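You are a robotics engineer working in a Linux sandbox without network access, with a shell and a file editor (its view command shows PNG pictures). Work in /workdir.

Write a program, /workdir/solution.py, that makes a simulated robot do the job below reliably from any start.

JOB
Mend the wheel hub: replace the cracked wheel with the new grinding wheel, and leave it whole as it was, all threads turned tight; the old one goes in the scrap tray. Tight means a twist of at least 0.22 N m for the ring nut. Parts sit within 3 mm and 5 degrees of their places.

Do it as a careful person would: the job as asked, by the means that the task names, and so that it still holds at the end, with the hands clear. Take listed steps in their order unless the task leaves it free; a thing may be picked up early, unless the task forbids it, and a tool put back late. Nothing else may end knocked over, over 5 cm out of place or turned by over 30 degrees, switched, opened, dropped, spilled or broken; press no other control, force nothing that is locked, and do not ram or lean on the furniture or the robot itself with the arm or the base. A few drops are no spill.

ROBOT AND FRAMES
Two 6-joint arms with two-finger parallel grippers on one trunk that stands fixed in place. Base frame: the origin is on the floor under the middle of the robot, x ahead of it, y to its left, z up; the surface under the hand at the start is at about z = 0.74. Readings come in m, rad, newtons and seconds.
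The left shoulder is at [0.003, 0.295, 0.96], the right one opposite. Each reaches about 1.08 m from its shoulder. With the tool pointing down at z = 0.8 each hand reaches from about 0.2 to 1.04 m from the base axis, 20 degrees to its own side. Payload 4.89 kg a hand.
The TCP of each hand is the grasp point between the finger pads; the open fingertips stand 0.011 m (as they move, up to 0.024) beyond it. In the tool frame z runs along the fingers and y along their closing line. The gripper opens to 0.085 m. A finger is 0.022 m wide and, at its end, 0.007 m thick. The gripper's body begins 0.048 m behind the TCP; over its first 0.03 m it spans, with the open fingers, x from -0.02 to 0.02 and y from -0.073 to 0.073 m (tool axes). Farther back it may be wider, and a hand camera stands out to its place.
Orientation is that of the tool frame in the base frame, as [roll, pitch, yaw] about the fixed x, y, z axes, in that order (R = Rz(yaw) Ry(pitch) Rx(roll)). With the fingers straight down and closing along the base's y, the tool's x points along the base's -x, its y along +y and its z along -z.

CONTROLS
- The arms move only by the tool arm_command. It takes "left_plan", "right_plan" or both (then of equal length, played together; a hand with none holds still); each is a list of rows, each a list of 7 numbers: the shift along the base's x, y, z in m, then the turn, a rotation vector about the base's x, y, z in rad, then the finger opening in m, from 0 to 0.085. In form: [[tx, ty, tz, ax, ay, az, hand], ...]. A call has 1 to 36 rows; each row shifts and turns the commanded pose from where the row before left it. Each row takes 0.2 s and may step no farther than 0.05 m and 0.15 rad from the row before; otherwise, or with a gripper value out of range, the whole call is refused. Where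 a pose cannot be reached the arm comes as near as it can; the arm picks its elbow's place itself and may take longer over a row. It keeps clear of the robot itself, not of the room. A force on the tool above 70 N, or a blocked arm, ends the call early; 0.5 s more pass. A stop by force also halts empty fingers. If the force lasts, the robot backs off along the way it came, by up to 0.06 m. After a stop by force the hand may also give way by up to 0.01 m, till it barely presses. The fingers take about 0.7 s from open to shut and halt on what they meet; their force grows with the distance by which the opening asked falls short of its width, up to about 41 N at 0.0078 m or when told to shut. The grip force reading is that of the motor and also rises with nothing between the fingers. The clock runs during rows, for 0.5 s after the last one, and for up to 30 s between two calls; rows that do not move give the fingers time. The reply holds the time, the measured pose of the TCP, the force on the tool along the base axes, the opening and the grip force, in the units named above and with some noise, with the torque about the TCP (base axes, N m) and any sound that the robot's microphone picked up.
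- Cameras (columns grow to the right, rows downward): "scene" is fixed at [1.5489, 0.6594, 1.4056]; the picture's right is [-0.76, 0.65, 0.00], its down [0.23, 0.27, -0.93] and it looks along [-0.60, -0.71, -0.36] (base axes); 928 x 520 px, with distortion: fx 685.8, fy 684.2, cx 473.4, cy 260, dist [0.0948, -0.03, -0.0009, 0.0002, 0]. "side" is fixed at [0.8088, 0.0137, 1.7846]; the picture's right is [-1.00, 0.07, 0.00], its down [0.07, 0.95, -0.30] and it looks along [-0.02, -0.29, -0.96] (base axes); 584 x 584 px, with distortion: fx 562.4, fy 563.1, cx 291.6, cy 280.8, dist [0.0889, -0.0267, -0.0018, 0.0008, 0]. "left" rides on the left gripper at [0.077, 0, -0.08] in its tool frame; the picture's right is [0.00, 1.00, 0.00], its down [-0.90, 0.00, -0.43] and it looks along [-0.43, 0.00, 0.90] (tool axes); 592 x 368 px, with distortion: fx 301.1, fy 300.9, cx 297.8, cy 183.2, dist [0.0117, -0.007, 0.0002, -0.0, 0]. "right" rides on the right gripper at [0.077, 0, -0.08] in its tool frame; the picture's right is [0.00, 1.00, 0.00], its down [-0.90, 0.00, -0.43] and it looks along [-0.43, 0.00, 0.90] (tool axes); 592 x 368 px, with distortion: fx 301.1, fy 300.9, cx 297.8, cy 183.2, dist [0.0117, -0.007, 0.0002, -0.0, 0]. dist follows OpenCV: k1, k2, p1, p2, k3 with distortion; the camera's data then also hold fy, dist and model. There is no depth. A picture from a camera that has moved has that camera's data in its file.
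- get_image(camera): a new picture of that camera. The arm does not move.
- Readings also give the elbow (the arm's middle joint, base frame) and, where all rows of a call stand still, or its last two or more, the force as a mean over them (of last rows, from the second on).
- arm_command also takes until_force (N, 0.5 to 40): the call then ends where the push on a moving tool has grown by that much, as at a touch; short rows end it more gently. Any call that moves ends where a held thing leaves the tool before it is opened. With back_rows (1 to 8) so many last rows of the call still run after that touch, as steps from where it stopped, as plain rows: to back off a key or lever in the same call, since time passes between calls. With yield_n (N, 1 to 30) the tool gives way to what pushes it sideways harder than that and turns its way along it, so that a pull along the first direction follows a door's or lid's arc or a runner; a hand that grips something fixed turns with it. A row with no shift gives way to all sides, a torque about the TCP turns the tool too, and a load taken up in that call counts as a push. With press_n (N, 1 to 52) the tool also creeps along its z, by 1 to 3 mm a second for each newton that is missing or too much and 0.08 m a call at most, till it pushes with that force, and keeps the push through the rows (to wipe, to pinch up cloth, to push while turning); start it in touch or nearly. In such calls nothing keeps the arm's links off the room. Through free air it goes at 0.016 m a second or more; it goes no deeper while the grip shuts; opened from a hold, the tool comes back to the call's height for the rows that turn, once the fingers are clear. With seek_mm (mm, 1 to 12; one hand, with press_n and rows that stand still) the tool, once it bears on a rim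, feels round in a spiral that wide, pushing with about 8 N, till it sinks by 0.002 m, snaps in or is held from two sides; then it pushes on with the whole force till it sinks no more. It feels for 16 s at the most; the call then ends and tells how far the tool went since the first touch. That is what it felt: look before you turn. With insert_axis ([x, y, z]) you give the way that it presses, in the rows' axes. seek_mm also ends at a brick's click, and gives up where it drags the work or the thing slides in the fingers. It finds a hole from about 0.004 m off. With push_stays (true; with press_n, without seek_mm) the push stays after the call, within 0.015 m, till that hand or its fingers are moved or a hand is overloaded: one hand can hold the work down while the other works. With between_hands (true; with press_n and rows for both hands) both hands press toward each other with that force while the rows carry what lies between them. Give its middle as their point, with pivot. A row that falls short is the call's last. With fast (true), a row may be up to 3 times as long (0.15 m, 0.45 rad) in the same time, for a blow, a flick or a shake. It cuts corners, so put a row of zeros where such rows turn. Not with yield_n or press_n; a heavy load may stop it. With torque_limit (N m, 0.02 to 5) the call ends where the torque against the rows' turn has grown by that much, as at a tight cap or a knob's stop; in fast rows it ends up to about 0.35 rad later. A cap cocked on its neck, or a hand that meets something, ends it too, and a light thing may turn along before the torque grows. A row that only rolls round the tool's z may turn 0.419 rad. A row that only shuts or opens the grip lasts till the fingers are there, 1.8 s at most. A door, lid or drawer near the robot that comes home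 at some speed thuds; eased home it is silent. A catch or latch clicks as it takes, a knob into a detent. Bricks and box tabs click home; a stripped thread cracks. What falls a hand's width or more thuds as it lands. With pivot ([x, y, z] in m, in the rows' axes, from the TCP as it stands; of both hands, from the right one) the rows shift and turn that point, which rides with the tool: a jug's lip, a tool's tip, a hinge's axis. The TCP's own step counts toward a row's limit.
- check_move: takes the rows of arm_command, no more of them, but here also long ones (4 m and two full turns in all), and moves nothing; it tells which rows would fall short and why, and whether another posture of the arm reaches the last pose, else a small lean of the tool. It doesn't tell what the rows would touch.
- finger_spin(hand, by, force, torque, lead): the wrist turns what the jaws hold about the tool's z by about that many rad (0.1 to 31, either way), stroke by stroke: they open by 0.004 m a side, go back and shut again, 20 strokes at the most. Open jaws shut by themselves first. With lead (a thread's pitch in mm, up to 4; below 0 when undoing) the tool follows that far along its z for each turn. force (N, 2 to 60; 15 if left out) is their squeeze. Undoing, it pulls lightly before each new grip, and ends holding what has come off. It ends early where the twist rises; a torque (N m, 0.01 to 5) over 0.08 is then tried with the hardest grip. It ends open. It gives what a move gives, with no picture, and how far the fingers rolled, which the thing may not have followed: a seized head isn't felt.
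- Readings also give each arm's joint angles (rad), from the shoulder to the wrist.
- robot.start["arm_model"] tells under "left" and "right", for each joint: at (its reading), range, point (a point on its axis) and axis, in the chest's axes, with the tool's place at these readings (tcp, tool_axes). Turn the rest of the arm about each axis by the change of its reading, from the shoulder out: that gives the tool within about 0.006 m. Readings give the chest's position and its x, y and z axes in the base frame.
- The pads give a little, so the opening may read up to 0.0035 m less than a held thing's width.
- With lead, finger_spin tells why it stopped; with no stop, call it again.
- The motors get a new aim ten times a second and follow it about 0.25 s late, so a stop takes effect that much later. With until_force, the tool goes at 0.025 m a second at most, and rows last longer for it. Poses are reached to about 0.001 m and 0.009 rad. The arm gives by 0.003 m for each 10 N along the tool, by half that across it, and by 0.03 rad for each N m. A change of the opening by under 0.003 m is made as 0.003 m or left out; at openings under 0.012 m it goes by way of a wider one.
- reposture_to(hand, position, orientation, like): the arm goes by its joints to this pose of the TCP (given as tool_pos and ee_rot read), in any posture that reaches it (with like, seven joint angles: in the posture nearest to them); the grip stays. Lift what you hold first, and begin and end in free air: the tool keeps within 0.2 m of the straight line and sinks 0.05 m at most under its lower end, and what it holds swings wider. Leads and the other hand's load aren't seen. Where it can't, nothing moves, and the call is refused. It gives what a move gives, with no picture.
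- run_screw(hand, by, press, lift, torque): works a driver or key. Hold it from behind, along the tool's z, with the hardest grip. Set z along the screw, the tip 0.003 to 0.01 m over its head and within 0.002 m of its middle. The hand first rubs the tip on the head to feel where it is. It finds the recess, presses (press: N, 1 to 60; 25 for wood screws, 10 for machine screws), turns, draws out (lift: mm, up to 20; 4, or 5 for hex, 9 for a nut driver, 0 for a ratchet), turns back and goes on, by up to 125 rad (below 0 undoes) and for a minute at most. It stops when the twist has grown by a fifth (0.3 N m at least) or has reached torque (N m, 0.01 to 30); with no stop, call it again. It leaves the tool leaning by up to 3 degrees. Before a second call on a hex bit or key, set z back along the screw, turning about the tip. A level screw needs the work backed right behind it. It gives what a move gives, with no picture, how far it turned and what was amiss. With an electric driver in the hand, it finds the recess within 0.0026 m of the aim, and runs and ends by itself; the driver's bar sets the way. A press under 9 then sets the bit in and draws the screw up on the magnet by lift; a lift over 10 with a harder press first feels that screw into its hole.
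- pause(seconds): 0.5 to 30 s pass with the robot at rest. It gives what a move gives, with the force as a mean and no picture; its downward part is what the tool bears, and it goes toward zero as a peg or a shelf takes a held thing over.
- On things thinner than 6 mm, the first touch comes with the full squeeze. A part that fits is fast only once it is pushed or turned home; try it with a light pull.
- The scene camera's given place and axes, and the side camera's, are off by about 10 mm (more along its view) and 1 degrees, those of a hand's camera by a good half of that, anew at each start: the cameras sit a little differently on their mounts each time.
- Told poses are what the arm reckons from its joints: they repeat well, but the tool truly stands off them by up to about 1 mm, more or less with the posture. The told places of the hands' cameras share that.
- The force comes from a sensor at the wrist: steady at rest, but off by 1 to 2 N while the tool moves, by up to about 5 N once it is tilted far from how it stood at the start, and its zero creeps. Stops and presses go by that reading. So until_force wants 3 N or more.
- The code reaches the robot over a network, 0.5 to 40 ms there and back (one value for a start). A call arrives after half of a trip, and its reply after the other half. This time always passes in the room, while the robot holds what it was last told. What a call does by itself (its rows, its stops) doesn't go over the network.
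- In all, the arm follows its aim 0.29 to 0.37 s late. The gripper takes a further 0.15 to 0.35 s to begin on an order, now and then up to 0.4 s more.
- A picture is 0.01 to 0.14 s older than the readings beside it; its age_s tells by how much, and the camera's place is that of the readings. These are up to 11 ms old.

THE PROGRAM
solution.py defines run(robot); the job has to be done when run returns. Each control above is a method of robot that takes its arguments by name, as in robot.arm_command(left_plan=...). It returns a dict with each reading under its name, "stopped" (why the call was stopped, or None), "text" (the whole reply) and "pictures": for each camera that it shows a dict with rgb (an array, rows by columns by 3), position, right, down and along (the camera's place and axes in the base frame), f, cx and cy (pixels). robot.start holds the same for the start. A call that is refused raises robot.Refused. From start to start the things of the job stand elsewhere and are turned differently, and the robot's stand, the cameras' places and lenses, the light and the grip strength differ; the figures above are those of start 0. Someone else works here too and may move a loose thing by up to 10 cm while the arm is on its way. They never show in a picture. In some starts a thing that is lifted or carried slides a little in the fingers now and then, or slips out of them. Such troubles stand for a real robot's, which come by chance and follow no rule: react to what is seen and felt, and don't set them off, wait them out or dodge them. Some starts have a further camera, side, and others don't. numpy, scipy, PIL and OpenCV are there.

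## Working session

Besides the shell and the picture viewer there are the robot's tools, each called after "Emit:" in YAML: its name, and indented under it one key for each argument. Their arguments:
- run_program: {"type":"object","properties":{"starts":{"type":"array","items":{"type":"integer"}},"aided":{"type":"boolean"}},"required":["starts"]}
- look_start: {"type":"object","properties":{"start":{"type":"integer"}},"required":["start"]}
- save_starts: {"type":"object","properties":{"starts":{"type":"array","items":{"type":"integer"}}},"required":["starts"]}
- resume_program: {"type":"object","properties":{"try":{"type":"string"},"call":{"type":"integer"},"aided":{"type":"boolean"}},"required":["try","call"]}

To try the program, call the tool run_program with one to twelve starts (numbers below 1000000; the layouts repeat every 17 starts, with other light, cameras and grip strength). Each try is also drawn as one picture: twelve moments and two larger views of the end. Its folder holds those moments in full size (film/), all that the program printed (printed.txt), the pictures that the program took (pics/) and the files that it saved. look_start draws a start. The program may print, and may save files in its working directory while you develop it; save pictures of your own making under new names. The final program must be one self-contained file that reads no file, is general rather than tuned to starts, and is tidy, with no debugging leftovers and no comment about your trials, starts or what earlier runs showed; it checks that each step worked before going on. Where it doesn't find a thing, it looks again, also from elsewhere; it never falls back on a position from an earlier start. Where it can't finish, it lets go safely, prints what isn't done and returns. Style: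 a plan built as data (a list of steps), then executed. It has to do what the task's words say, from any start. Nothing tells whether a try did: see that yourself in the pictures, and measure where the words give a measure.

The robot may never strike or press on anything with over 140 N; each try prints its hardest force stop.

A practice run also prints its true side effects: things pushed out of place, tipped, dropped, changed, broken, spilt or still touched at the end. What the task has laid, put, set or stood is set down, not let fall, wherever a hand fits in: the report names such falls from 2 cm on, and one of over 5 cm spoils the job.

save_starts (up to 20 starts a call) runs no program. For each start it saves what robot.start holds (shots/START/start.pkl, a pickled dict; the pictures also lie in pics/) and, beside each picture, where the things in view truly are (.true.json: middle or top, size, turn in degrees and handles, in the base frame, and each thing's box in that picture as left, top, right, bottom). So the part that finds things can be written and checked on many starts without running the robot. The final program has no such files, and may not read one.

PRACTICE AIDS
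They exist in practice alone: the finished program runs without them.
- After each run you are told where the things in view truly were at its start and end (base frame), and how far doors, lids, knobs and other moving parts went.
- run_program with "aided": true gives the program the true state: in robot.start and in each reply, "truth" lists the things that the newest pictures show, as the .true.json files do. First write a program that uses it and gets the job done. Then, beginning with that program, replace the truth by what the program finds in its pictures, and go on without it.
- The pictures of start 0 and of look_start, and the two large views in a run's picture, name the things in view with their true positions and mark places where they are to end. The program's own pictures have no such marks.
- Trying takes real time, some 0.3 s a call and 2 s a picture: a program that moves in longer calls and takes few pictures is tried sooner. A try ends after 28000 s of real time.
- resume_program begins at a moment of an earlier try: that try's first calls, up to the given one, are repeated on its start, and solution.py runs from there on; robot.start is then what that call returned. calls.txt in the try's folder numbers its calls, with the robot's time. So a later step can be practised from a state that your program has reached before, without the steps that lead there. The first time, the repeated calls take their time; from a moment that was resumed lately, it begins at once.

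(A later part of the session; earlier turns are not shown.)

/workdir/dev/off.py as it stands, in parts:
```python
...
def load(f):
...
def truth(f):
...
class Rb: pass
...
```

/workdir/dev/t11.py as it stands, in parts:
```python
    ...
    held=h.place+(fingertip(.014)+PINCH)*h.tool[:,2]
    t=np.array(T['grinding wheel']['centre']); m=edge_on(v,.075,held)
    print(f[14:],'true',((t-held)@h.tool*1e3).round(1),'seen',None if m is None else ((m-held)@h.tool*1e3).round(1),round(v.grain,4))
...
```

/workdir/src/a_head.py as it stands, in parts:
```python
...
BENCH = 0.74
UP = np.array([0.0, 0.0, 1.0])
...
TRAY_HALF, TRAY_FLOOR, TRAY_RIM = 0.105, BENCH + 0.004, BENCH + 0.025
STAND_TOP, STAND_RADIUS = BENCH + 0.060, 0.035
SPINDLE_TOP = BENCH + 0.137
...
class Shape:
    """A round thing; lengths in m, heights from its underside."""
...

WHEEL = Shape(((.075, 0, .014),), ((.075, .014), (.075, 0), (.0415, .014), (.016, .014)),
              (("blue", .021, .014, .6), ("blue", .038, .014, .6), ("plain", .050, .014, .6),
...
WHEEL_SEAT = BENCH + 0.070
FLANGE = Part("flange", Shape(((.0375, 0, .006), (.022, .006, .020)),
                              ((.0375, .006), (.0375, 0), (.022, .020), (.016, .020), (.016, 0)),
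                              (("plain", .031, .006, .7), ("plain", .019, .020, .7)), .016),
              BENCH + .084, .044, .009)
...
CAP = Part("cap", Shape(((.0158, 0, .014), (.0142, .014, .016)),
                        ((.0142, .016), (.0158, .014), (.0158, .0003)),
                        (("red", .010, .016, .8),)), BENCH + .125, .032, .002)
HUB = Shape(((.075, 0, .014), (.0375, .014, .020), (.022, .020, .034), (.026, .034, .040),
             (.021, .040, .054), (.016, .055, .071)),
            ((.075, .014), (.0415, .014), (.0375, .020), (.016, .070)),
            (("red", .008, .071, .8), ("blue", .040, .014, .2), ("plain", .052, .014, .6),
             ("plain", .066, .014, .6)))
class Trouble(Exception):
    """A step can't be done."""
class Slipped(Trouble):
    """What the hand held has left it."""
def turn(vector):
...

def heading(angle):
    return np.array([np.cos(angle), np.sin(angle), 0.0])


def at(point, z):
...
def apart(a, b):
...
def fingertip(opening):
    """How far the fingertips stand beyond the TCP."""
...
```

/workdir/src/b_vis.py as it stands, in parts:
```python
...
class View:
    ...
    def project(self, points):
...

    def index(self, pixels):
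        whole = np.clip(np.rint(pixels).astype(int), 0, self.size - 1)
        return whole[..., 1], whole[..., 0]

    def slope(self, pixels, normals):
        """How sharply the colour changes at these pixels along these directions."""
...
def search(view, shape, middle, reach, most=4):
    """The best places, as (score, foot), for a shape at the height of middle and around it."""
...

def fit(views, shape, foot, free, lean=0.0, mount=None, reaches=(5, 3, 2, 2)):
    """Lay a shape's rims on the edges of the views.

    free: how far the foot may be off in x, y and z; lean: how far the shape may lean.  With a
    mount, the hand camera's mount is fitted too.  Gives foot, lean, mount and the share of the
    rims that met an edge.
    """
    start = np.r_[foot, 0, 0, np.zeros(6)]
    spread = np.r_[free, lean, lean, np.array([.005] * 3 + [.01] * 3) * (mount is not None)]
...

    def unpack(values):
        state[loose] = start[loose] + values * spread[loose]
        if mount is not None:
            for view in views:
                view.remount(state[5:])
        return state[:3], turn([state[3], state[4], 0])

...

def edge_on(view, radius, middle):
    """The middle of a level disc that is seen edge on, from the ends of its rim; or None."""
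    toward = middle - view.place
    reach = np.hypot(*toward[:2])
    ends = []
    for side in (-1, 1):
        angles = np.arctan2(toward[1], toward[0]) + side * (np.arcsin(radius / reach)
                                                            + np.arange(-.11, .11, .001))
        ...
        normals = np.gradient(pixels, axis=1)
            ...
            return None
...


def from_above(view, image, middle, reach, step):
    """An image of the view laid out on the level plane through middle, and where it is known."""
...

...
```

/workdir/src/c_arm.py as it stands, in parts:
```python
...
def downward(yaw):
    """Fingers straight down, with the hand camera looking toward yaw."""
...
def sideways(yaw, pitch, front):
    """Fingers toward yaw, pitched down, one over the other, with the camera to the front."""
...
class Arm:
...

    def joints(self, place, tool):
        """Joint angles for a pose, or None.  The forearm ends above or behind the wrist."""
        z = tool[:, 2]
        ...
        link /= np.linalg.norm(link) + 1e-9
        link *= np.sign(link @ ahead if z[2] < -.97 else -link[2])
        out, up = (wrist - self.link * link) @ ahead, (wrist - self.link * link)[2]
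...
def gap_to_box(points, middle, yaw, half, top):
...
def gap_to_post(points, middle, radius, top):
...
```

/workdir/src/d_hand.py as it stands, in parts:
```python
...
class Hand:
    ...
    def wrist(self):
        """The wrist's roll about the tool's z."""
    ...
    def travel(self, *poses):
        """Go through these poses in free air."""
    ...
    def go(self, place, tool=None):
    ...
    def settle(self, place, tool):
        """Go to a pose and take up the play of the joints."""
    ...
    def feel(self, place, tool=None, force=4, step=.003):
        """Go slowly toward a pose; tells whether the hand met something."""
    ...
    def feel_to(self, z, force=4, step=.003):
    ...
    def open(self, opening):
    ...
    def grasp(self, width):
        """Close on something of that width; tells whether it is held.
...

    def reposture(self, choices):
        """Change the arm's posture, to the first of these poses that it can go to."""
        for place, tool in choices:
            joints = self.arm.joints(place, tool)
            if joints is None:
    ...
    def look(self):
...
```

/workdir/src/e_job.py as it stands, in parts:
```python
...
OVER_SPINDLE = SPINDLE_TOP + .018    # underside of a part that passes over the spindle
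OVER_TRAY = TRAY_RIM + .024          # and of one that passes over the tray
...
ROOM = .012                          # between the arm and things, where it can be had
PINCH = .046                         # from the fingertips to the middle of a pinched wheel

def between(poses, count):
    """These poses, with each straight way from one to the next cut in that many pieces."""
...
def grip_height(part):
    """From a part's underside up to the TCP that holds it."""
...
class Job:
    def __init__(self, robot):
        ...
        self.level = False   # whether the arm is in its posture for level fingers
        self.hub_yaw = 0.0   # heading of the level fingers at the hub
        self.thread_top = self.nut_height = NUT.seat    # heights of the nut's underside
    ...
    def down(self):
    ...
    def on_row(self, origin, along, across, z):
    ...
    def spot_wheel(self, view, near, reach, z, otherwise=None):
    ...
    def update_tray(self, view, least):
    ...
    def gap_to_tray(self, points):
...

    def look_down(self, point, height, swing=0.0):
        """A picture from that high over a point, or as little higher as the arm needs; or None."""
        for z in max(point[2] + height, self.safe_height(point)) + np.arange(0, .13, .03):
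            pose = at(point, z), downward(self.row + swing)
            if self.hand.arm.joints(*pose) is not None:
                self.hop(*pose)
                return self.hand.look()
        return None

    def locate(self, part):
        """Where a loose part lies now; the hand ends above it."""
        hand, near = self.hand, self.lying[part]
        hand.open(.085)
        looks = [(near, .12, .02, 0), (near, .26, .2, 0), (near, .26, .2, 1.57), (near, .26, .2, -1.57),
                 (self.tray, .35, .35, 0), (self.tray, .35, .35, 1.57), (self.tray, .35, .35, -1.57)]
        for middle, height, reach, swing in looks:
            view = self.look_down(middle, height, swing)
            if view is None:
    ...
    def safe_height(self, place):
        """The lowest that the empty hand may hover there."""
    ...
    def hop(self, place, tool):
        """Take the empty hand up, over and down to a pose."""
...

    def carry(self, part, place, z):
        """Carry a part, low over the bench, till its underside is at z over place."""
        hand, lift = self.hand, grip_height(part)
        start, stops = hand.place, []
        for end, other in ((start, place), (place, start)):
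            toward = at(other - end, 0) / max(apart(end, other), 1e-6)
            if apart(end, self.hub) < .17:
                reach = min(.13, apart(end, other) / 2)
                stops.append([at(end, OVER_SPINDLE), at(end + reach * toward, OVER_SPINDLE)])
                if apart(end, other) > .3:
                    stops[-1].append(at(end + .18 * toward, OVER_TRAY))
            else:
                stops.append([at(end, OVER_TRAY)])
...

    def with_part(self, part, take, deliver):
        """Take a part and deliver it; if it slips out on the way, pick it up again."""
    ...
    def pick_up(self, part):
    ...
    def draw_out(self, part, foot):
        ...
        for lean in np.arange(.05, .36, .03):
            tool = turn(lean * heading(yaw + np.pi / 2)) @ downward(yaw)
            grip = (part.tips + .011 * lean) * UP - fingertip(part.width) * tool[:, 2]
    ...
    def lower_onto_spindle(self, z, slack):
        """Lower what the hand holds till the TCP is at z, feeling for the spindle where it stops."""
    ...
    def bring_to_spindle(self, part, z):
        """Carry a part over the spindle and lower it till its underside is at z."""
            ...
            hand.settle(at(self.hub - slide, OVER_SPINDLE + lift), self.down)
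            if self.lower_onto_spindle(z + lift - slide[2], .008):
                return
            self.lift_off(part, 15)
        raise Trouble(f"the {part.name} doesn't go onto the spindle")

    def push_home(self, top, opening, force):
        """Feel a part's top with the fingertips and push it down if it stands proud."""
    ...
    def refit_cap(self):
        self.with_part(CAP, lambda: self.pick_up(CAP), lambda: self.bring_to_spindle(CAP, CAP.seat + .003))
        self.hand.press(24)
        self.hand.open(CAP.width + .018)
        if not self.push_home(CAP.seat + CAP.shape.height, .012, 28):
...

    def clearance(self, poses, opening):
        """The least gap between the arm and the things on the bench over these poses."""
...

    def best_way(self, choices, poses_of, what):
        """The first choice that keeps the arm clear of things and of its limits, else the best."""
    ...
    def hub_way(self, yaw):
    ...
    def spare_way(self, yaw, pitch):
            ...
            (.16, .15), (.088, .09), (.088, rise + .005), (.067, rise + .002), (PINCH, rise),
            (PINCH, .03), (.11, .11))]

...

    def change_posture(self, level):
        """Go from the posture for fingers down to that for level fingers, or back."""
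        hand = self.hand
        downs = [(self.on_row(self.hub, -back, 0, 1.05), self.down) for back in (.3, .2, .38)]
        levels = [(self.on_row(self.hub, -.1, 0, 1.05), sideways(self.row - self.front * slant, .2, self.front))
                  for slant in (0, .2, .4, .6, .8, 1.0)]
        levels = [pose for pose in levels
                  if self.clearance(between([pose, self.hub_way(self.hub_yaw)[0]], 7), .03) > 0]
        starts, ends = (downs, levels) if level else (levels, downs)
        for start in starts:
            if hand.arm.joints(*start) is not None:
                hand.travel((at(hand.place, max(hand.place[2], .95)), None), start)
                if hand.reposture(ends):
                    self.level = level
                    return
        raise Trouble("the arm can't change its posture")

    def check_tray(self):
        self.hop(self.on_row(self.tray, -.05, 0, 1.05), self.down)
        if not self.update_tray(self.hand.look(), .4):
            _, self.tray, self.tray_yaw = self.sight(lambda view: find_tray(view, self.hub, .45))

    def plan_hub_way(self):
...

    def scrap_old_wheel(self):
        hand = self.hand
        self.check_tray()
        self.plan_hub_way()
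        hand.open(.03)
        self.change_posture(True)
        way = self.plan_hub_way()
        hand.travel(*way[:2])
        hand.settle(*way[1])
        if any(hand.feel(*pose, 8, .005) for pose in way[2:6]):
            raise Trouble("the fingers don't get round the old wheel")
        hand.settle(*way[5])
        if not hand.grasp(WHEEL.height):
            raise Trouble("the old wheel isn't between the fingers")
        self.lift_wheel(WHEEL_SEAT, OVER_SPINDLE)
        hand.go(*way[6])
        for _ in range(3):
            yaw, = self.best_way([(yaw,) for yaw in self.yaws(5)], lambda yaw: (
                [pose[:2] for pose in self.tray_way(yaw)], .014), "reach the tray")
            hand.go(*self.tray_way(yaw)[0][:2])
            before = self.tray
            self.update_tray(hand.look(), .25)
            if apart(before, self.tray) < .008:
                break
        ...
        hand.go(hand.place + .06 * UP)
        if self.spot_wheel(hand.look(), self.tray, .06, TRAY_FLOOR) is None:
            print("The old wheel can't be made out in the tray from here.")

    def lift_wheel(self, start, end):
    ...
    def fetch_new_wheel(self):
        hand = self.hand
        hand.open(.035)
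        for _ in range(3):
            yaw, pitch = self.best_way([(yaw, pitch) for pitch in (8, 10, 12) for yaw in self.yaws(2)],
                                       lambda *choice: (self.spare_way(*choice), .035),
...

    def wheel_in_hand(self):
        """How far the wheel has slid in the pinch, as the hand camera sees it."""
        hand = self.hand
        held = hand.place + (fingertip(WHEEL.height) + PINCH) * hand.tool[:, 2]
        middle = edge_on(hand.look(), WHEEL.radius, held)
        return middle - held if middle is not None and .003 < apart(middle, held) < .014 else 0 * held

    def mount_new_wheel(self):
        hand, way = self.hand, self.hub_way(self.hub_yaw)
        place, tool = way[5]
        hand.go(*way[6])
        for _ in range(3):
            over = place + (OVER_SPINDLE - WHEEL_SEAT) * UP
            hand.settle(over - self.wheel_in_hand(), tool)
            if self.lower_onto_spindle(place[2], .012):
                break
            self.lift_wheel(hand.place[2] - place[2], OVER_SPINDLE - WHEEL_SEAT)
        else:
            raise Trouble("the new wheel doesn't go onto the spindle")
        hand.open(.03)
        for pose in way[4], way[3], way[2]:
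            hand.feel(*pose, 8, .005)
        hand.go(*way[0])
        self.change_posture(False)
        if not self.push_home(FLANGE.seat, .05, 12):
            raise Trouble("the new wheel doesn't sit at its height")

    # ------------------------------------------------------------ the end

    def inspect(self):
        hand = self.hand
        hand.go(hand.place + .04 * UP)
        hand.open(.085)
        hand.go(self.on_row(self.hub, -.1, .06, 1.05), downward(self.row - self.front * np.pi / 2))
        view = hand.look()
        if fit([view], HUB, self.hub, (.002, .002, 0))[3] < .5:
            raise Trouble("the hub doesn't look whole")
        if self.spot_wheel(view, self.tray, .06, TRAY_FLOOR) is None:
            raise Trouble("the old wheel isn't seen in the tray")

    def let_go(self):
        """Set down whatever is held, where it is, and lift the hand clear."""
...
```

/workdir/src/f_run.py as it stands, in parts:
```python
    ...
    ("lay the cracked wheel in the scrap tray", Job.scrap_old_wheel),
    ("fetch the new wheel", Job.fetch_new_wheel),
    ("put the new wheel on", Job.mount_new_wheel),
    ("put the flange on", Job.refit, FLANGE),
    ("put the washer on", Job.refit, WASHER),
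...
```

View /tmp/m.png

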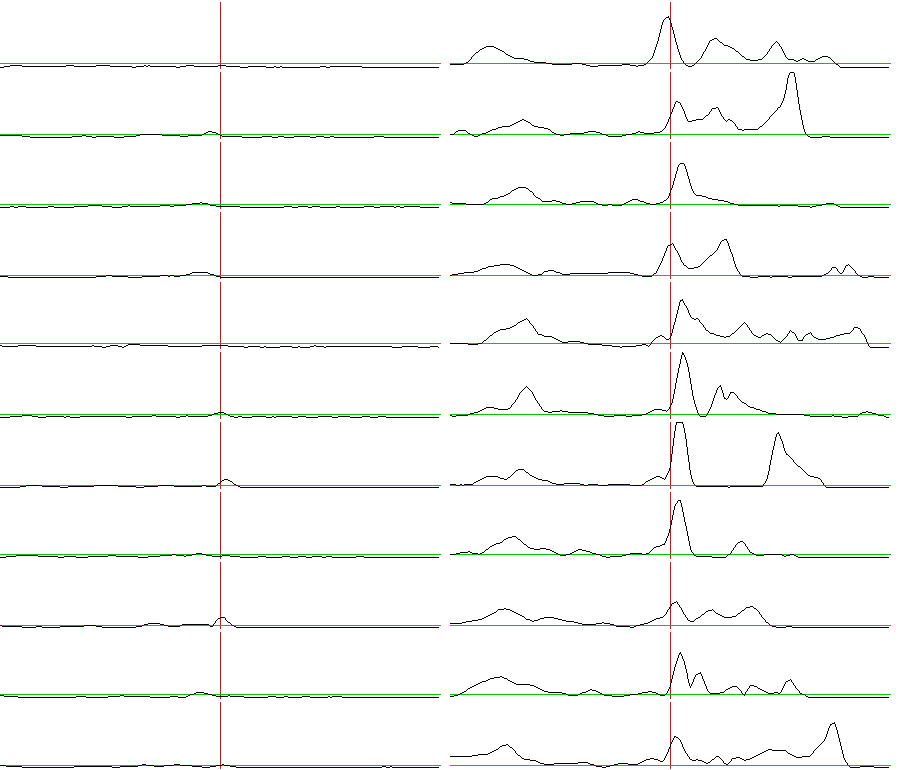

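```bash
cd /workdir; cp -r src dev/src_v2; python3 - <<'E'
import re
def sub(path, old, new, count=1):
    s=open(path).read(); assert s.count(old)>=1,(path,old); 
    if count==1: assert s.count(old)==1,(path,old,s.count(old))
    open(path,'w').write(s.replace(old,new))
def cut(path, a, b, new):
    s=open(path).read(); i=s.index(a); j=s.index(b,i) if b else len(s); open(path,'w').write(s[:i]+new+s[j:])
V='src/b_vis.py'
cut(V,'def edge_on(','def from_above(','''def edge_on(view, radius, middle, way):
    """How far a level disc, seen edge on, has moved along way, by the near end of its rim."""
    slides = np.arange(.015, -.006, -.0002)
    toward = middle + slides[:, None] * way - view.place
    reach = np.hypot(toward[:, 0], toward[:, 1])
    side = np.sign(np.cross(way, toward[0])[2])
    angles = np.arctan2(toward[:, 1], toward[:, 0]) + side * np.arcsin(radius / reach)
    ends = at(view.place, middle[2]) + reach.mean() * np.array([heading(a) for a in angles])
    pixels = view.project(ends + np.linspace(-.003, .003, 7)[:, None, None] * UP)
    normals = np.gradient(pixels, axis=1)
    normals /= np.linalg.norm(normals, axis=-1, keepdims=True)
    peaks, found = find_peaks(view.slope(pixels, normals).mean(0), prominence=3 * view.grain, wlen=13)
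    sharp = found["prominences"]
    return slides[peaks[sharp > .5 * sharp.max()][0]] if len(peaks) else 0.0


def label_poses(view):
    """The (foot, lean) poses of a wheel whose label would show as one of the blue patches."""
    def misses(pose, rays):
        normal = leaning(pose[3:])[:, 2]
        far = (pose[:3] - view.place) @ normal / (rays @ normal)
        return np.linalg.norm(view.place + far[:, None] * rays - pose[:3], axis=1) - LABEL

    blue, poses = view.colours["blue"].astype(np.uint8), []
    for patch in cv2.findContours(blue, cv2.RETR_EXTERNAL, cv2.CHAIN_APPROX_NONE)[0]:
        if cv2.contourArea(patch) < 400:
            continue
        rays = view.rays(patch[::3, 0])
        middle = rays.mean(0)
        middle = view.place + middle * LABEL / np.linalg.norm(rays - middle, axis=1).max()
        for lean in (0, 0), (.6, 0), (-.6, 0), (0, .6), (0, -.6):
            pose = least_squares(misses, np.r_[middle, lean], args=(rays,), loss="cauchy",
                                 f_scale=.002, x_scale=[.01] * 3 + [.1] * 2, max_nfev=60).x
            foot, lean = pose[:3] - WHEEL.height * leaning(pose[3:])[:, 2], pose[3:]
            known = any(np.linalg.norm(foot - other) + .1 * np.linalg.norm(lean - other_lean) < .005
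                        for other, other_lean in poses)
            if BENCH - .04 < foot[2] < SPINDLE_TOP + .04 and not known:
                poses.append((foot, lean))
    return poses


''')
sub(V,'''    def index(self, pixels):''','''    def rays(self, pixels):
        """The directions in which these pixels look."""
        flat = cv2.undistortPoints(((pixels - self.centre) / self.focus)[:, None], np.eye(3), self.dist)
        rays = np.c_[flat[:, 0], np.ones(len(flat))] @ self.axes
        return rays / np.linalg.norm(rays, axis=1, keepdims=True)

    def index(self, pixels):''')
cut(V,'def fit(','    def unpack','''def fit(views, shape, foot, free, lean=None, mount=None, reaches=(5, 3, 2, 2)):
    """Lay a shape's rims on the edges of the views.

    free: how far the foot may be off in x, y and z.  A lean, and the hand camera's mount, are
    fitted too where they are given.  Gives foot, lean, mount and the share of the rims that met
    an edge.
    """
    start = np.r_[foot, np.zeros(2) if lean is None else lean, np.zeros(6)]
    spread = np.r_[free, np.full(2, .2) * (lean is not None),
                   np.array([.005] * 3 + [.01] * 3) * (mount is not None)]
    loose = spread > 0
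    state = np.r_[start[:5], np.zeros(6) if mount is None else mount]

''')
sub(V,'turn([state[3], state[4], 0])','leaning(state[3:5])')
H='src/a_head.py'
sub(H,'''def heading(angle):''','''def leaning(lean):
    """The turn that tips an upright thing by these angles about x and y."""
    return turn([lean[0], lean[1], 0])


def lean_of(normal):
    axis = np.cross(UP, normal)[:2]
    return axis * np.arccos(min(normal[2], 1)) / max(np.linalg.norm(axis), 1e-9)


def heading(angle):''')
sub(H,'''WHEEL = Shape(((.075, 0, .014),), ((.075, .014), (.075, 0), (.0415, .014), (.016, .014)),''','''LABEL = .0415            # radius of a wheel's blue label
WHEEL = Shape(((.075, 0, .014),), ((.075, .014), (.075, 0), (LABEL, .014), (.016, .014)),''')
sub(H,'((.075, .014), (.0415, .014), (.0375, .020), (.016, .070))','((.075, .014), (LABEL, .014), (.0375, .020), (.016, .070))')
A='src/c_arm.py'
sub(A,'''    def joints(self, place, tool):
        """Joint angles for a pose, or None.  The forearm ends above or behind the wrist."""''','''    def joints(self, place, tool, level=False):
        """Joint angles for a pose, or None.

        The forearm ends behind the wrist, or above it in the posture for level fingers.
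        """''')
sub(A,'link *= np.sign(link @ ahead if z[2] < -.97 else -link[2])','link *= np.sign(-link[2] if level else link @ ahead)')
D='src/d_hand.py'
sub(D,'def reposture(self, choices):','def reposture(self, choices, level):')
sub(D,'joints = self.arm.joints(place, tool)','joints = self.arm.joints(place, tool, level)')
J='src/e_job.py'
sub(J,'''PINCH = .046 ''','''WALL = .0634                         # across a wheel, from a finger in its bore to its rim
PINCH = .046 ''')
cut(J,'    def look_down(','    def locate(','''    def look_down(self, point, height, swing=0.0):
        """A picture from that high over a point, higher or aslant as the arm needs; or None."""
        z = max(point[2] + height, self.safe_height(point))
        for rise, lean in [(rise, 0) for rise in (0, .03, .06, .09, .12)] + [(0, .25), (0, .5)]:
            tool = self.outward(point, lean) @ downward(self.row + swing)
            place = point + tool[:, 2] * (z + rise - point[2]) / tool[2, 2]
            if self.hand.arm.joints(place, tool) is not None:
                self.hop(place, tool)
                return self.hand.look()
        return None

    def outward(self, point, lean):
        """The turn that points downward fingers at that place away from the shoulder."""
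        away = at(point - self.hand.arm.base, 0)
        return turn(lean * np.cross(away, UP) / np.linalg.norm(away))

''')
sub(J,'tool = turn(lean * heading(yaw + np.pi / 2)) @ downward(yaw)','tool = self.outward(foot, -lean) @ downward(yaw)')
cut(J,'    def carry(','    def with_part','''    def carry(self, part, place, z):
        """Carry a part, low over what is in the way, till its underside is at z over place."""
        hand, lift = self.hand, grip_height(part)
        start, length = at(hand.place, 0), apart(hand.place, place)
        line = start + np.linspace(0, 1, int(length / .024) + 2)[:, None] * (at(place, 0) - start)
        over_wheel = FLANGE.seat + .024
        heights = np.interp([apart(point, self.hub) for point in line], [.06, .09, .125, .17],
                            [OVER_SPINDLE, over_wheel, over_wheel, OVER_TRAY])
        way = [at(point, height + lift) for point, height in zip(line, heights)]
        hand.travel((way[0], None), *[(point, self.down) for point in way + [at(place, z + lift)]])

''')
sub(J,'''        self.with_part(CAP, lambda: self.pick_up(CAP), lambda: self.bring_to_spindle(CAP, CAP.seat + .003))
''','''        self.with_part(CAP, lambda: self.pick_up(CAP),
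                       lambda: self.bring_to_spindle(CAP, CAP.seat + .003))
''')
sub(J,'''            if self.lower_onto_spindle(z + lift - slide[2], .008):
                return
''','''            if self.lower_onto_spindle(z + lift - slide[2], .008):
                hand.load = 0.0
                return
''')
cut(J,'    def clearance(','    def best_way','''    def gap_to_things(self, points):
        """From points to the tray, the hub, the stand and what may lean at the back of the bench."""
        before = (points - self.hub) @ heading(self.row + np.pi / 2) * self.front
        return np.min([self.gap_to_tray(points),
                       gap_to_post(points, self.hub, .012, SPINDLE_TOP),
                       gap_to_post(points, self.hub, FLANGE.shape.radius, WHEEL_SEAT),
                       gap_to_box(points, self.hub, self.row, .06, BENCH + .012),
                       gap_to_post(points, self.spare, STAND_RADIUS, STAND_TOP),
                       .82 * (before + .11) + .57 * (points[:, 2] - BENCH)], axis=0)

    def clearance(self, poses, opening, level=True):
        """The least gap between the arm and the things on the bench over these poses."""
        least = ROOM
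        for place, tool in poses:
            joints = self.hand.arm.joints(place, tool, level)
            if joints is None:
                return -1.0
            balls = self.hand.arm.balls(joints, opening)
            points, radii = balls[:, :3], balls[:, 3]
            least = min(least, (self.gap_to_things(points) - radii).min(),
                        2 * (points[:, 2] - BENCH - radii).min(),
                        (joints[3] - .17) * .15, (2.69 - abs(joints[5])) * .1)
        return least

''')
sub(J,'''            (PINCH, .03), (.11, .11))]''','''            (PINCH, .03), (PINCH, .115))]''')
cut(J,'    def change_posture(','    def check_tray','''    def change_posture(self, level):
        """Go into the posture for level fingers, or into that for fingers down."""
        hand = self.hand
        if level == self.level:
            return
        downs = [(self.on_row(self.hub, -back, 0, 1.05), self.down) for back in (.3, .2, .38)]
        levels = [(self.on_row(self.hub, -.1, 0, 1.05),
                   sideways(self.row - self.front * slant, .2, self.front))
                  for slant in (0, .2, .4, .6, .8, 1.0)]
        levels = [pose for pose in levels
                  if self.clearance(between([pose, self.hub_way(self.hub_yaw)[0]], 7), .03) > 0]
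        starts, ends = (downs, levels) if level else (levels, downs)
        for start in starts:
            way = (at(hand.place, max(hand.place[2], .95)), None), start
            if hand.arm.joints(*start, self.level) is not None and hand.reaches(*way):
                hand.travel(*way)
                if hand.reposture(ends, level):
                    self.level = level
                    return
        raise Trouble("the arm can't change its posture")

''')
sub(J,'''    def scrap_old_wheel(self):
        hand = self.hand
        self.check_tray()
        self.plan_hub_way()
''','''    def scrap_old_wheel(self):
        self.check_tray()
        for _ in range(3):
            with suppress(Slipped):
                self.take_old_wheel()
                return self.lay_in_tray()
            if not self.retrieve_wheel(old=True):
                return
        raise Trouble("the old wheel keeps slipping out")

    def fit_new_wheel(self):
        for _ in range(3):
            with suppress(Slipped):
                self.fetch_new_wheel()
                return self.mount_new_wheel()
            if self.retrieve_wheel(old=False):
                return
        raise Trouble("the new wheel keeps slipping out")

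    def take_old_wheel(self):
        hand = self.hand
        self.plan_hub_way()
''')
sub(J,'''        hand.go(*way[6])
        for _ in range(3):
            yaw, = self''','''        hand.go(*way[6])

    def lay_in_tray(self):
        hand = self.hand
        for _ in range(3):
            yaw, = self''')
sub(J,'''        if self.spot_wheel(hand.look(), self.tray, .06, TRAY_FLOOR) is None:
            print("The old wheel can't be made out in the tray from here.")
''','''        if self.spot_wheel(hand.look(), self.tray, .06, TRAY_FLOOR) is None:
            raise Slipped("the old wheel isn't seen in the tray")
''')
sub(J,'''        hand.open(.035)
        for _ in range(3):''','''        hand.open(.035)
        self.change_posture(True)
        for _ in range(3):''')
cut(J,'    def wheel_in_hand(','    def let_go','''    def wheel_in_hand(self):
        """How far the wheel has slid out of the pinch, as the hand camera sees it."""
        hand = self.hand
        held = hand.place + (fingertip(WHEEL.height) + PINCH) * hand.tool[:, 2]
        return edge_on(hand.look(), WHEEL.radius, held, hand.tool[:, 2]) * hand.tool[:, 2]

    def mount_new_wheel(self):
        hand, way = self.hand, self.hub_way(self.hub_yaw)
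        place, tool = way[5]
        hand.go(*way[6])
        for _ in range(3):
            over = place + (OVER_SPINDLE - WHEEL_SEAT) * UP
            hand.settle(over - self.wheel_in_hand(), tool)
            if self.lower_onto_spindle(place[2], .012):
                break
            self.lift_wheel(hand.place[2] - place[2], OVER_SPINDLE - WHEEL_SEAT)
        else:
            raise Trouble("the new wheel doesn't go onto the spindle")
        self.leave_wheel(way)
        self.change_posture(False)
        self.seat_wheel()

    def leave_wheel(self, way):
        """Draw the fingers off the wheel on the hub, which may be on its seat or still above it."""
        hand = self.hand
        proud = max(hand.place[2] - way[5][0][2], 0)
        hand.open(.03 + proud)
        for rise in proud / 2, 0, proud + .003:
            if not any(hand.feel(place + rise * UP, tool, 8, .005) for place, tool in way[4:1:-1]):
                if hand.feel(*way[1], 8, .005):
                    break
                return hand.go(*way[0])
        raise Trouble("the fingers don't get clear of the wheel")

    def seat_wheel(self):
        if not self.push_home(FLANGE.seat, .05, 12):
            raise Trouble("the wheel doesn't sit at its height")

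    # ------------------------------------------------------------ a wheel that has slipped out

    def retrieve_wheel(self, old):
        """Find a wheel that the hand has lost; tells whether it is on the hub.

        From anywhere else the old one is brought to the tray, the new one back to its stand.
        """
        print("Looking for the wheel that has left the fingers.")
        hand, near = self.hand, at(self.hand.place, BENCH)
        if self.level:
            near = at(near + .07 * hand.tool[:, 2], BENCH)
            hand.feel_to(max(hand.place[2], .93), 8, .005)
            self.change_posture(False)
        if old:
            self.check_tray()
        for _ in range(5):
            hand.open(.08)
            views, foot, lean = self.locate_wheel(near, old)
            if apart(foot, self.hub) < .025:
                self.seat_wheel()
                return True
            if old and self.in_tray(foot) or not old and self.on_stand(foot, lean):
                return False
            with suppress(Slipped):
                if self.take_by_wall(views, foot, lean):
                    self.put_wheel(self.tray if old else self.spare)
            near = at(hand.place, BENCH)
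        raise Trouble("the wheel can't be put right")

    def in_tray(self, foot):
        return foot[2] < TRAY_FLOOR + .005 and gap_to_box(foot[None], self.tray, self.tray_yaw,
                                                          TRAY_HALF, 1.0)[0] < -.06

    def on_stand(self, foot, lean):
        return np.linalg.norm(foot - self.spare) < .006 and np.linalg.norm(lean) < .06

    def locate_wheel(self, near, old):
        """Two views of the old or the new wheel, with its foot and lean."""
        for point in near, self.hub, self.tray, self.spare:
            views = [self.look_down(at(point, BENCH), .28, swing) for swing in (1.4, -1.4)]
            views = [view for view in views if view]
            fits = [fit(views, WHEEL, foot, (.02, .02, .02), lean, reaches=(12, 8, 5, 3, 2))
                    for view in views for foot, lean in label_poses(view)]
            for foot, lean, _, share in sorted(fits, key=lambda found: -found[3]):
                other = self.on_stand(foot, lean) if old else self.in_tray(foot)
                if share > .55 and not other:
                    return views, foot, lean
        raise Trouble("the wheel is nowhere to be seen")

    @staticmethod
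    def wall_pose(foot, lean, yaw, side, skew):
        """One finger in a wheel's bore, that on the tool's given side at its rim."""
        tilt = leaning(lean)
        tool = tilt @ downward(yaw) @ turn([0, skew, 0])
        depth = .010 - .007 * abs(np.sin(skew))
        bore = foot + (WHEEL.height - depth / 2) * tilt[:, 2]
        return bore + tool @ [0, side * (WHEEL.radius - WALL / 2), depth / 2 - fingertip(WALL)], tool

    def take_by_wall(self, views, foot, lean):
        """Pick up a wheel that lies or leans; tells whether it is held."""
        hand = self.hand

        def worth(grip):
            yaw, side, skew = grip
            place, tool = self.wall_pose(foot, lean, *grip)
            finger = place + np.array([[x, side * .048, z] for x in (-.011, .011)
                                       for z in (.01, -.02, -.05)]) @ tool.T
            way = between([(place - .07 * tool[:, 2], tool), (place, tool)], 2)
            gap = min(self.clearance(way, .08, False), self.gap_to_things(finger).min())
            return gap - .01 * abs(skew) - .001 * abs(yaw - self.row)

        grip = max(((self.row + swing, side, skew) for swing in np.linspace(-2.4, 2.4, 17)
                    for side in (-1, 1) for skew in np.linspace(-.6, .6, 9)), key=worth)
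        if worth(grip) < -.03:
            raise Trouble("the hand can't get at the wheel")
        place, tool = self.wall_pose(foot, lean, *grip)
        self.hop(place - .07 * tool[:, 2], tool)
        foot, lean, _, share = fit(views + [hand.look()], WHEEL, foot, (.005, .005, .005), lean)
        place, tool = self.wall_pose(foot, lean, *grip)
        if share < .55:
            return False
        hand.settle(place - .03 * tool[:, 2], tool)
        if hand.feel(place, tool, 6, .004) or not hand.grasp(WALL):
            hand.open(.08)
            hand.go(place - .07 * tool[:, 2], tool)
            return False
        self.held = tool.T @ (foot - hand.place), tool.T @ leaning(lean)[:, 2]
        away = at(foot - self.hub, 0) * max(.125 / apart(foot, self.hub) - 1, 0)
        for shift in .012 * UP, away + .04 * UP:
            hand.feel(hand.place + shift, None, 20, .005)
        return True

    def put_wheel(self, foot):
        """Lay a wheel that is held by its wall down there, as level as the arm's reach allows."""
        hand = self.hand
        passes_hub = min(apart(point, self.hub) for point in np.linspace(hand.place, foot, 20)) < .13
        high = (SPINDLE_TOP if passes_hub else foot[2]) + .05
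        hand.go(at(hand.place, max(hand.place[2], high + .03)))
        offset, normal = self.held
        seen, lean, _, share = fit([hand.look()], WHEEL, hand.place + hand.tool @ offset,
                                   (.01, .01, .01), lean_of(hand.tool @ normal),
                                   reaches=(24, 16, 12, 8, 5, 3, 2))
        if share > .55:
            offset, normal = hand.tool.T @ (seen - hand.place), hand.tool.T @ leaning(lean)[:, 2]
        level = leaning(-lean_of(hand.tool @ normal)) @ hand.tool
        for tilt in np.arange(0, .5, .05):
            for roll in sorted(np.linspace(-2.8, 2.8, 29), key=abs):
                tool = self.outward(foot, tilt) @ turn(roll * UP) @ level
                place = foot + STAND_RADIUS * np.sin(tilt) * UP - tool @ offset
                way = [(place + (high - foot[2]) * UP, tool), (place + .025 * UP, tool),
                       (place - .005 * UP, tool)]
                if self.clearance(way[:2], WALL, False) > .006 and hand.reaches(*way):
                    hand.travel(*way[:2])
                    hand.settle(*way[1])
                    hand.feel(*way[2], 4, .002)
                    hand.open(.08)
                    return hand.go(hand.place - .06 * tool[:, 2])
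        raise Trouble("there is no way to lay the wheel down")

    # ------------------------------------------------------------ the end

    def inspect(self):
        hand = self.hand
        hand.go(hand.place + .04 * UP)
        hand.open(.085)
        hand.go(self.on_row(self.hub, -.1, .06, 1.05), downward(self.row - self.front * np.pi / 2))
        view = hand.look()
        if not any(score > .5 for score, _ in search(view, HUB, self.hub, .004, 1)):
            raise Trouble("the hub doesn't look whole")
        self.update_tray(view, .2)
        if self.spot_wheel(view, self.tray, .04, TRAY_FLOOR) is None:
            raise Trouble("the old wheel isn't seen in the tray")

''')
sub(J,'''        self.hub_yaw = 0.0 ''','''        self.held = None     # foot and axis, in the tool's axes, of a wheel held by its wall
        self.hub_yaw = 0.0 ''')
sub('src/f_run.py','''    ("fetch the new wheel", Job.fetch_new_wheel),
    ("put the new wheel on", Job.mount_new_wheel),
''','''    ("put the new wheel on", Job.fit_new_wheel),
''')
E
dev/build.sh; cd dev; sed -i 's/m=edge_on(v,.075,held)/m=held+h.tool[:,2]*edge_on(v,.075,held,h.tool[:,2])/' t11.py; python3 t11.py 026; cat t5.py; grep -n "can't be made out in the tray" ../runs/02[0-6]*/printed.txt | head
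```

```text
1676 solution.py
026_start12/look12.pkl true [ 0.1 -1.1  5.5] seen [ 0.  -0.   5.8] 0.0073
026_start16/look12.pkl true [-0.3 -0.8  2.2] seen [-0.  -0.   1.4] 0.006
026_start17/look12.pkl true [ 1.2 -0.7  1.8] seen [0.  0.  1.4] 0.0066
026_start18/look12.pkl true [ 0.5 -0.5  0.2] seen [ 0.  -0.   0.4] 0.0043
026_start2/look12.pkl true [-0.8 -1.3  7.7] seen [ 0. -0.  6.] 0.0076
026_start20/look12.pkl true [ 1.4 -0.1  2.3] seen [ 0.  -0.   2.2] 0.0065
026_start21/look12.pkl true [-1.1 -1.   2.1] seen [-0.   0.   0.2] 0.0045
026_start22/look12.pkl true [ 0.1 -0.6  1.7] seen [0. 0. 1.] 0.0063
026_start23/look12.pkl true [ 0.7 -1.8 -0.2] seen [ 0.  -0.   0.2] 0.0047
026_start27/look12.pkl true [-0.5 -1.   1.1] seen [-0.   0.  -0.2] 0.0058
026_start6/look15.pkl true [ 0.4 -0.7  1.2] seen [0. 0. 1.] 0.0047
from off import *
seen=set()
for s in range(17):
    r=Rb(); r.start=pickle.load(open(f'/workdir/shots/{s}/start.pkl','rb')); T={k:v for f in glob.glob(f'/workdir/shots/{s}/pics/*.true.json') for k,v in truth(f).items()}
    j=Job(r); j.hub=at(T['nose cap']['centre'],WHEEL_SEAT)
    if tuple(j.hub) in seen: continue
    seen.add(tuple(j.hub))
    j.spare=at(T['grinding wheel']['centre'],STAND_TOP); yw=np.radians(T['nose cap']['yaw']+180); j.tray=at(j.hub-.25*heading(yw),TRAY_FLOOR); j.tray_yaw=yw
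    j.row=np.arctan2(*(j.spare-j.tray)[1::-1]); j.front=-np.sign(j.hub@heading(j.row+np.pi/2)); j.hand=min(j.hands,key=lambda h:apart(h.arm.base,j.hub)); h=j.hand
    t0=time.time(); out=[]; ch=[]
    for c,f in (([(y,) for y in j.yaws(1.5)],lambda y:(j.hub_way(y),.03)),([(y,) for y in j.yaws(5)],lambda y:([p[:2] for p in j.tray_way(y)],.014)),([(y,p) for p in(8,10,12) for y in j.yaws(2)],lambda *c:(j.spare_way(*c),.035))):
        b=j.best_way(c,f,''); P,o=f(*b); g=j.clearance(between(P,2),o); out.append(f'{np.degrees(b[0]-j.row):.0f} {b[1:]} {g*1e3:.1f} j5={max(abs(h.arm.joints(*p)[5]) for p in P):.2f}'); ch.append(P)
    H,Tw,Sw=ch; lev=(j.on_row(j.hub,-.1,0,1.05),sideways(j.row,.2,j.front))
    legs=[(lev,H[0]),(H[6],Tw[0]),((Tw[-1][0]+.06*UP,Tw[-1][1]),Sw[0]),(Sw[5],Sw[6]),(Sw[6],H[6]),(H[0],lev)]
    print(s,h.side,j.hub[:2],out,[round(1e3*j.clearance(between(list(l),12),.03)) for l in legs],round(time.time()-t0,1))
```

```bash
cd /workdir/dev; sed -i 's/h.arm.joints(\*p)\[5\]/h.arm.joints(*p,True)[5]/' t5.py; python3 t5.py; cat > t13.py <<'E'
from off import *
seen=set()
for s in (0,2,3,6,10,14):
    r=Rb(); r.start=pickle.load(open(f'/workdir/shots/{s}/start.pkl','rb')); T={k:v for f in glob.glob(f'/workdir/shots/{s}/pics/*.true.json') for k,v in truth(f).items()}
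    j=Job(r); j.hub=at(T['nose cap']['centre'],WHEEL_SEAT)
    j.spare=at(T['grinding wheel']['centre'],STAND_TOP); yw=np.radians(T['nose cap']['yaw']+180); j.tray=at(j.hub-.25*heading(yw),TRAY_FLOOR); j.tray_yaw=yw
    j.row=np.arctan2(*(j.spare-j.tray)[1::-1]); j.front=-np.sign(j.hub@heading(j.row+np.pi/2)); j.hand=min(j.hands,key=lambda h:apart(h.arm.base,j.hub)); h=j.hand; self=j
    def n(al,ac,t): 
        d=j.on_row(np.zeros(3),al,ac,0); d/=np.linalg.norm(d); return lean_of(d*np.sin(t)+UP*np.cos(t))
    cases={'on stand':(j.spare,n(1,0,0)),'lean stand near':(j.on_row(j.spare,-.06,.02,.78),n(-1,.3,.6)),'lean stand back':(j.on_row(j.spare,0,-.065,.78),n(0,-1,.6)),'lean stand far':(j.on_row(j.spare,.05,-.04,.78),n(1,-.8,.6)),
     'flat mid':(j.on_row(j.hub,.125,0,.747),n(1,0,.05)),'lean hub far':(j.on_row(j.hub,.075,0,.785),n(1,0,.65)),'lean hub back':(j.on_row(j.hub,0,-.075,.785),n(0,-1,.65)),'lean hub near':(j.on_row(j.hub,-.075,0,.785),n(-1,0,.65)),'tray rim':(j.on_row(j.tray,.06,0,.757),n(-1,0,.18))}
    out=[]
    for name,(foot,lean) in cases.items():
        def worth(grip):
            yaw, side, skew = grip
            place, tool = self.wall_pose(foot, lean, *grip)
            finger = place + np.array([[x, side * .048, z] for x in (-.011, .011) for z in (.01, -.02, -.05)]) @ tool.T
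            way = between([(place - .07 * tool[:, 2], tool), (place, tool)], 2)
            gap = min(self.clearance(way, .08, False), self.gap_to_things(finger).min())
            return gap - .01 * abs(skew) - .001 * abs(yaw - self.row)
        t0=time.time()
        grip = max(((self.row + swing, side, skew) for swing in np.linspace(-2.4, 2.4, 17) for side in (-1, 1) for skew in np.linspace(-.6, .6, 9)), key=worth)
        place,tool=self.wall_pose(foot,lean,*grip); offset,normal=tool.T@(foot-place),tool.T@leaning(lean)[:,2]
        level = leaning(-lean_of(tool @ normal)) @ tool; res=None
        for tilt in np.arange(0, .5, .05):
            for roll in sorted(np.linspace(-2.8, 2.8, 29), key=abs):
                t = self.outward(j.spare, tilt) @ turn(roll * UP) @ level
                p = j.spare + STAND_RADIUS * np.sin(tilt) * UP - t @ offset
                if self.clearance([(p+.05*UP,t),(p+.025*UP,t),(p-.005*UP,t)], WALL, False) > .006: res=(round(tilt,2),round(roll,1)); break
            if res: break
        out.append(f'{name}: w{worth(grip)*1e3:.0f} y{grip[0]-j.row:.1f} s{grip[1]} k{grip[2]:.2f} put{tuple(map(float,res)) if res else None}')
    print(s,round(time.time()-t0,1),' | '.join(out))
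E
python3 t13.py
```

```text
0 right [ 0.85 -0.29] ['-40 () 10.2 j5=2.56', '-35 () 12.0 j5=2.46', '-26 (8,) 10.2 j5=2.27'] [12, 12, 12, 12, 12, 12] 2.0
1 right [ 0.85 -0.24] ['-38 () 8.5 j5=2.60', '-35 () 12.0 j5=2.54', '-18 (12,) 3.3 j5=2.12'] [10, 8, 12, 12, 9, 10] 2.2
2 right [ 0.8  -0.24] ['-36 () 8.2 j5=2.60', '-30 () 12.0 j5=2.50', '-32 (8,) 12.0 j5=2.50'] [10, 9, 12, 12, 9, 10] 1.0
3 left [0.806 0.255] ['-42 () 12.0 j5=1.75', '-35 () 12.0 j5=2.33', '-34 (8,) 12.0 j5=1.67'] [-1000, 12, 12, 12, 12, -1000] 0.4
6 right [ 0.8  -0.34] ['-41 () 11.9 j5=2.54', '-35 () 12.0 j5=2.40', '-34 (8,) 12.0 j5=2.41'] [12, 12, 12, 12, 12, 12] 0.8
10 right [ 0.85 -0.19] ['-35 () 6.6 j5=2.61', '-30 () 12.0 j5=2.53', '-16 (8,) -4.1 j5=2.15'] [10, 8, 12, 12, 8, 10] 1.7
12 right [ 0.8  -0.29] ['-40 () 9.9 j5=2.59', '-35 () 12.0 j5=2.50', '-34 (8,) 12.0 j5=2.48'] [11, 10, 12, 12, 10, 11] 1.0
14 left [0.771 0.29 ] ['-42 () 12.0 j5=1.68', '-35 () 12.0 j5=2.32', '-34 (8,) 12.0 j5=1.58'] [-1000, 12, 12, 12, 12, -1000] 0.4
0 1.5 on stand: w6 y0.0 s-1 k-0.60 put(0.0, 0.0) | lean stand near: w12 y0.0 s1 k0.00 put(0.35, 1.4) | lean stand back: w-24 y-0.9 s-1 k-0.60 put(0.0, 0.4) | lean stand far: w-1000 y0.0 s-1 k0.00 put(0.35, -1.2) | flat mid: w10 y0.0 s-1 k-0.15 put(0.3, -0.6) | lean hub far: w4 y0.0 s-1 k-0.60 put(0.0, 0.0) | lean hub back: w7 y0.6 s1 k0.45 put(0.1, 2.0) | lean hub near: w12 y0.0 s1 k0.00 put(0.35, 1.4) | tray rim: w11 y-0.9 s1 k0.00 put(0.35, 2.4)
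2 1.4 on stand: w9 y-0.3 s-1 k-0.30 put(0.05, 0.0) | lean stand near: w12 y0.0 s1 k0.00 put(0.2, 1.2) | lean stand back: w5 y-1.2 s-1 k-0.60 put(0.0, 0.2) | lean stand far: w-1000 y0.0 s-1 k0.00 put(0.2, -1.0) | flat mid: w12 y0.0 s-1 k0.00 put(0.2, -1.0) | lean hub far: w8 y0.0 s-1 k-0.45 put(0.0, 0.0) | lean hub back: w7 y0.6 s1 k0.45 put(0.0, 1.8) | lean hub near: w12 y0.0 s1 k0.00 put(0.2, 1.2) | tray rim: w11 y-0.9 s1 k0.00 put(0.2, 2.2)
3 1.2 on stand: w12 y0.0 s1 k0.00 put(0.0, 0.0) | lean stand near: w12 y0.0 s1 k0.00 put(0.0, 0.0) | lean stand back: w-1 y2.1 s1 k0.60 put(0.0, 0.0) | lean stand far: w-1000 y0.0 s-1 k0.00 put(0.0, -1.0) | flat mid: w12 y0.0 s-1 k0.00 put(0.0, -1.0) | lean hub far: w10 y0.0 s1 k-0.15 put(0.0, 0.0) | lean hub back: w7 y-0.6 s1 k-0.45 put(0.0, 0.0) | lean hub near: w12 y0.0 s-1 k0.00 put(0.0, -1.0) | tray rim: w11 y-0.9 s1 k0.00 put(0.0, 0.2)
6 1.2 on stand: w9 y0.0 s-1 k-0.30 put(0.0, 0.0) | lean stand near: w12 y0.0 s1 k0.00 put(0.15, 1.2) | lean stand back: w5 y-1.2 s-1 k-0.60 put(0.0, 0.0) | lean stand far: w-1000 y0.0 s-1 k0.00 put(0.15, -1.0) | flat mid: w12 y0.0 s-1 k0.00 put(0.15, -1.0) | lean hub far: w8 y0.0 s-1 k-0.45 put(0.0, 0.0) | lean hub back: w8 y0.9 s1 k0.30 put(0.0, 1.4) | lean hub near: w12 y0.0 s-1 k0.00 put(0.15, -1.0) | tray rim: w11 y-0.9 s1 k0.00 put(0.15, 2.0)
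10 1.4 on stand: w5 y0.6 s1 k-0.60 put(0.05, 0.0) | lean stand near: w12 y0.0 s1 k0.00 put(0.45, 1.4) | lean stand back: w-34 y-0.9 s-1 k-0.60 put(0.05, 0.6) | lean stand far: w-1000 y0.0 s-1 k0.00 put(0.45, -1.0) | flat mid: w10 y0.0 s-1 k-0.15 put(0.4, -0.4) | lean hub far: w-1000 y0.0 s-1 k0.00 put(0.45, -1.0) | lean hub back: w7 y0.9 s1 k0.45 put(0.15, 2.0) | lean hub near: w12 y0.0 s1 k0.00 put(0.45, 1.4) | tray rim: w11 y-0.9 s1 k0.00 put(0.45, 2.2)
14 1.3 on stand: w12 y0.0 s1 k0.00 put(0.0, 0.0) | lean stand near: w12 y0.0 s1 k0.00 put(0.0, 0.0) | lean stand back: w6 y0.0 s1 k-0.60 put(0.0, 0.0) | lean stand far: w-1000 y0.0 s-1 k0.00 put(0.0, 0.0) | flat mid: w12 y0.0 s-1 k0.00 put(0.0, 0.0) | lean hub far: w12 y0.0 s1 k0.00 put(0.0, 0.0) | lean hub back: w8 y-0.6 s1 k-0.30 put(0.0, 0.0) | lean hub near: w12 y0.0 s-1 k0.00 put(0.0, 0.0) | tray rim: w11 y-0.9 s1 k0.00 put(0.0, 0.0)
```

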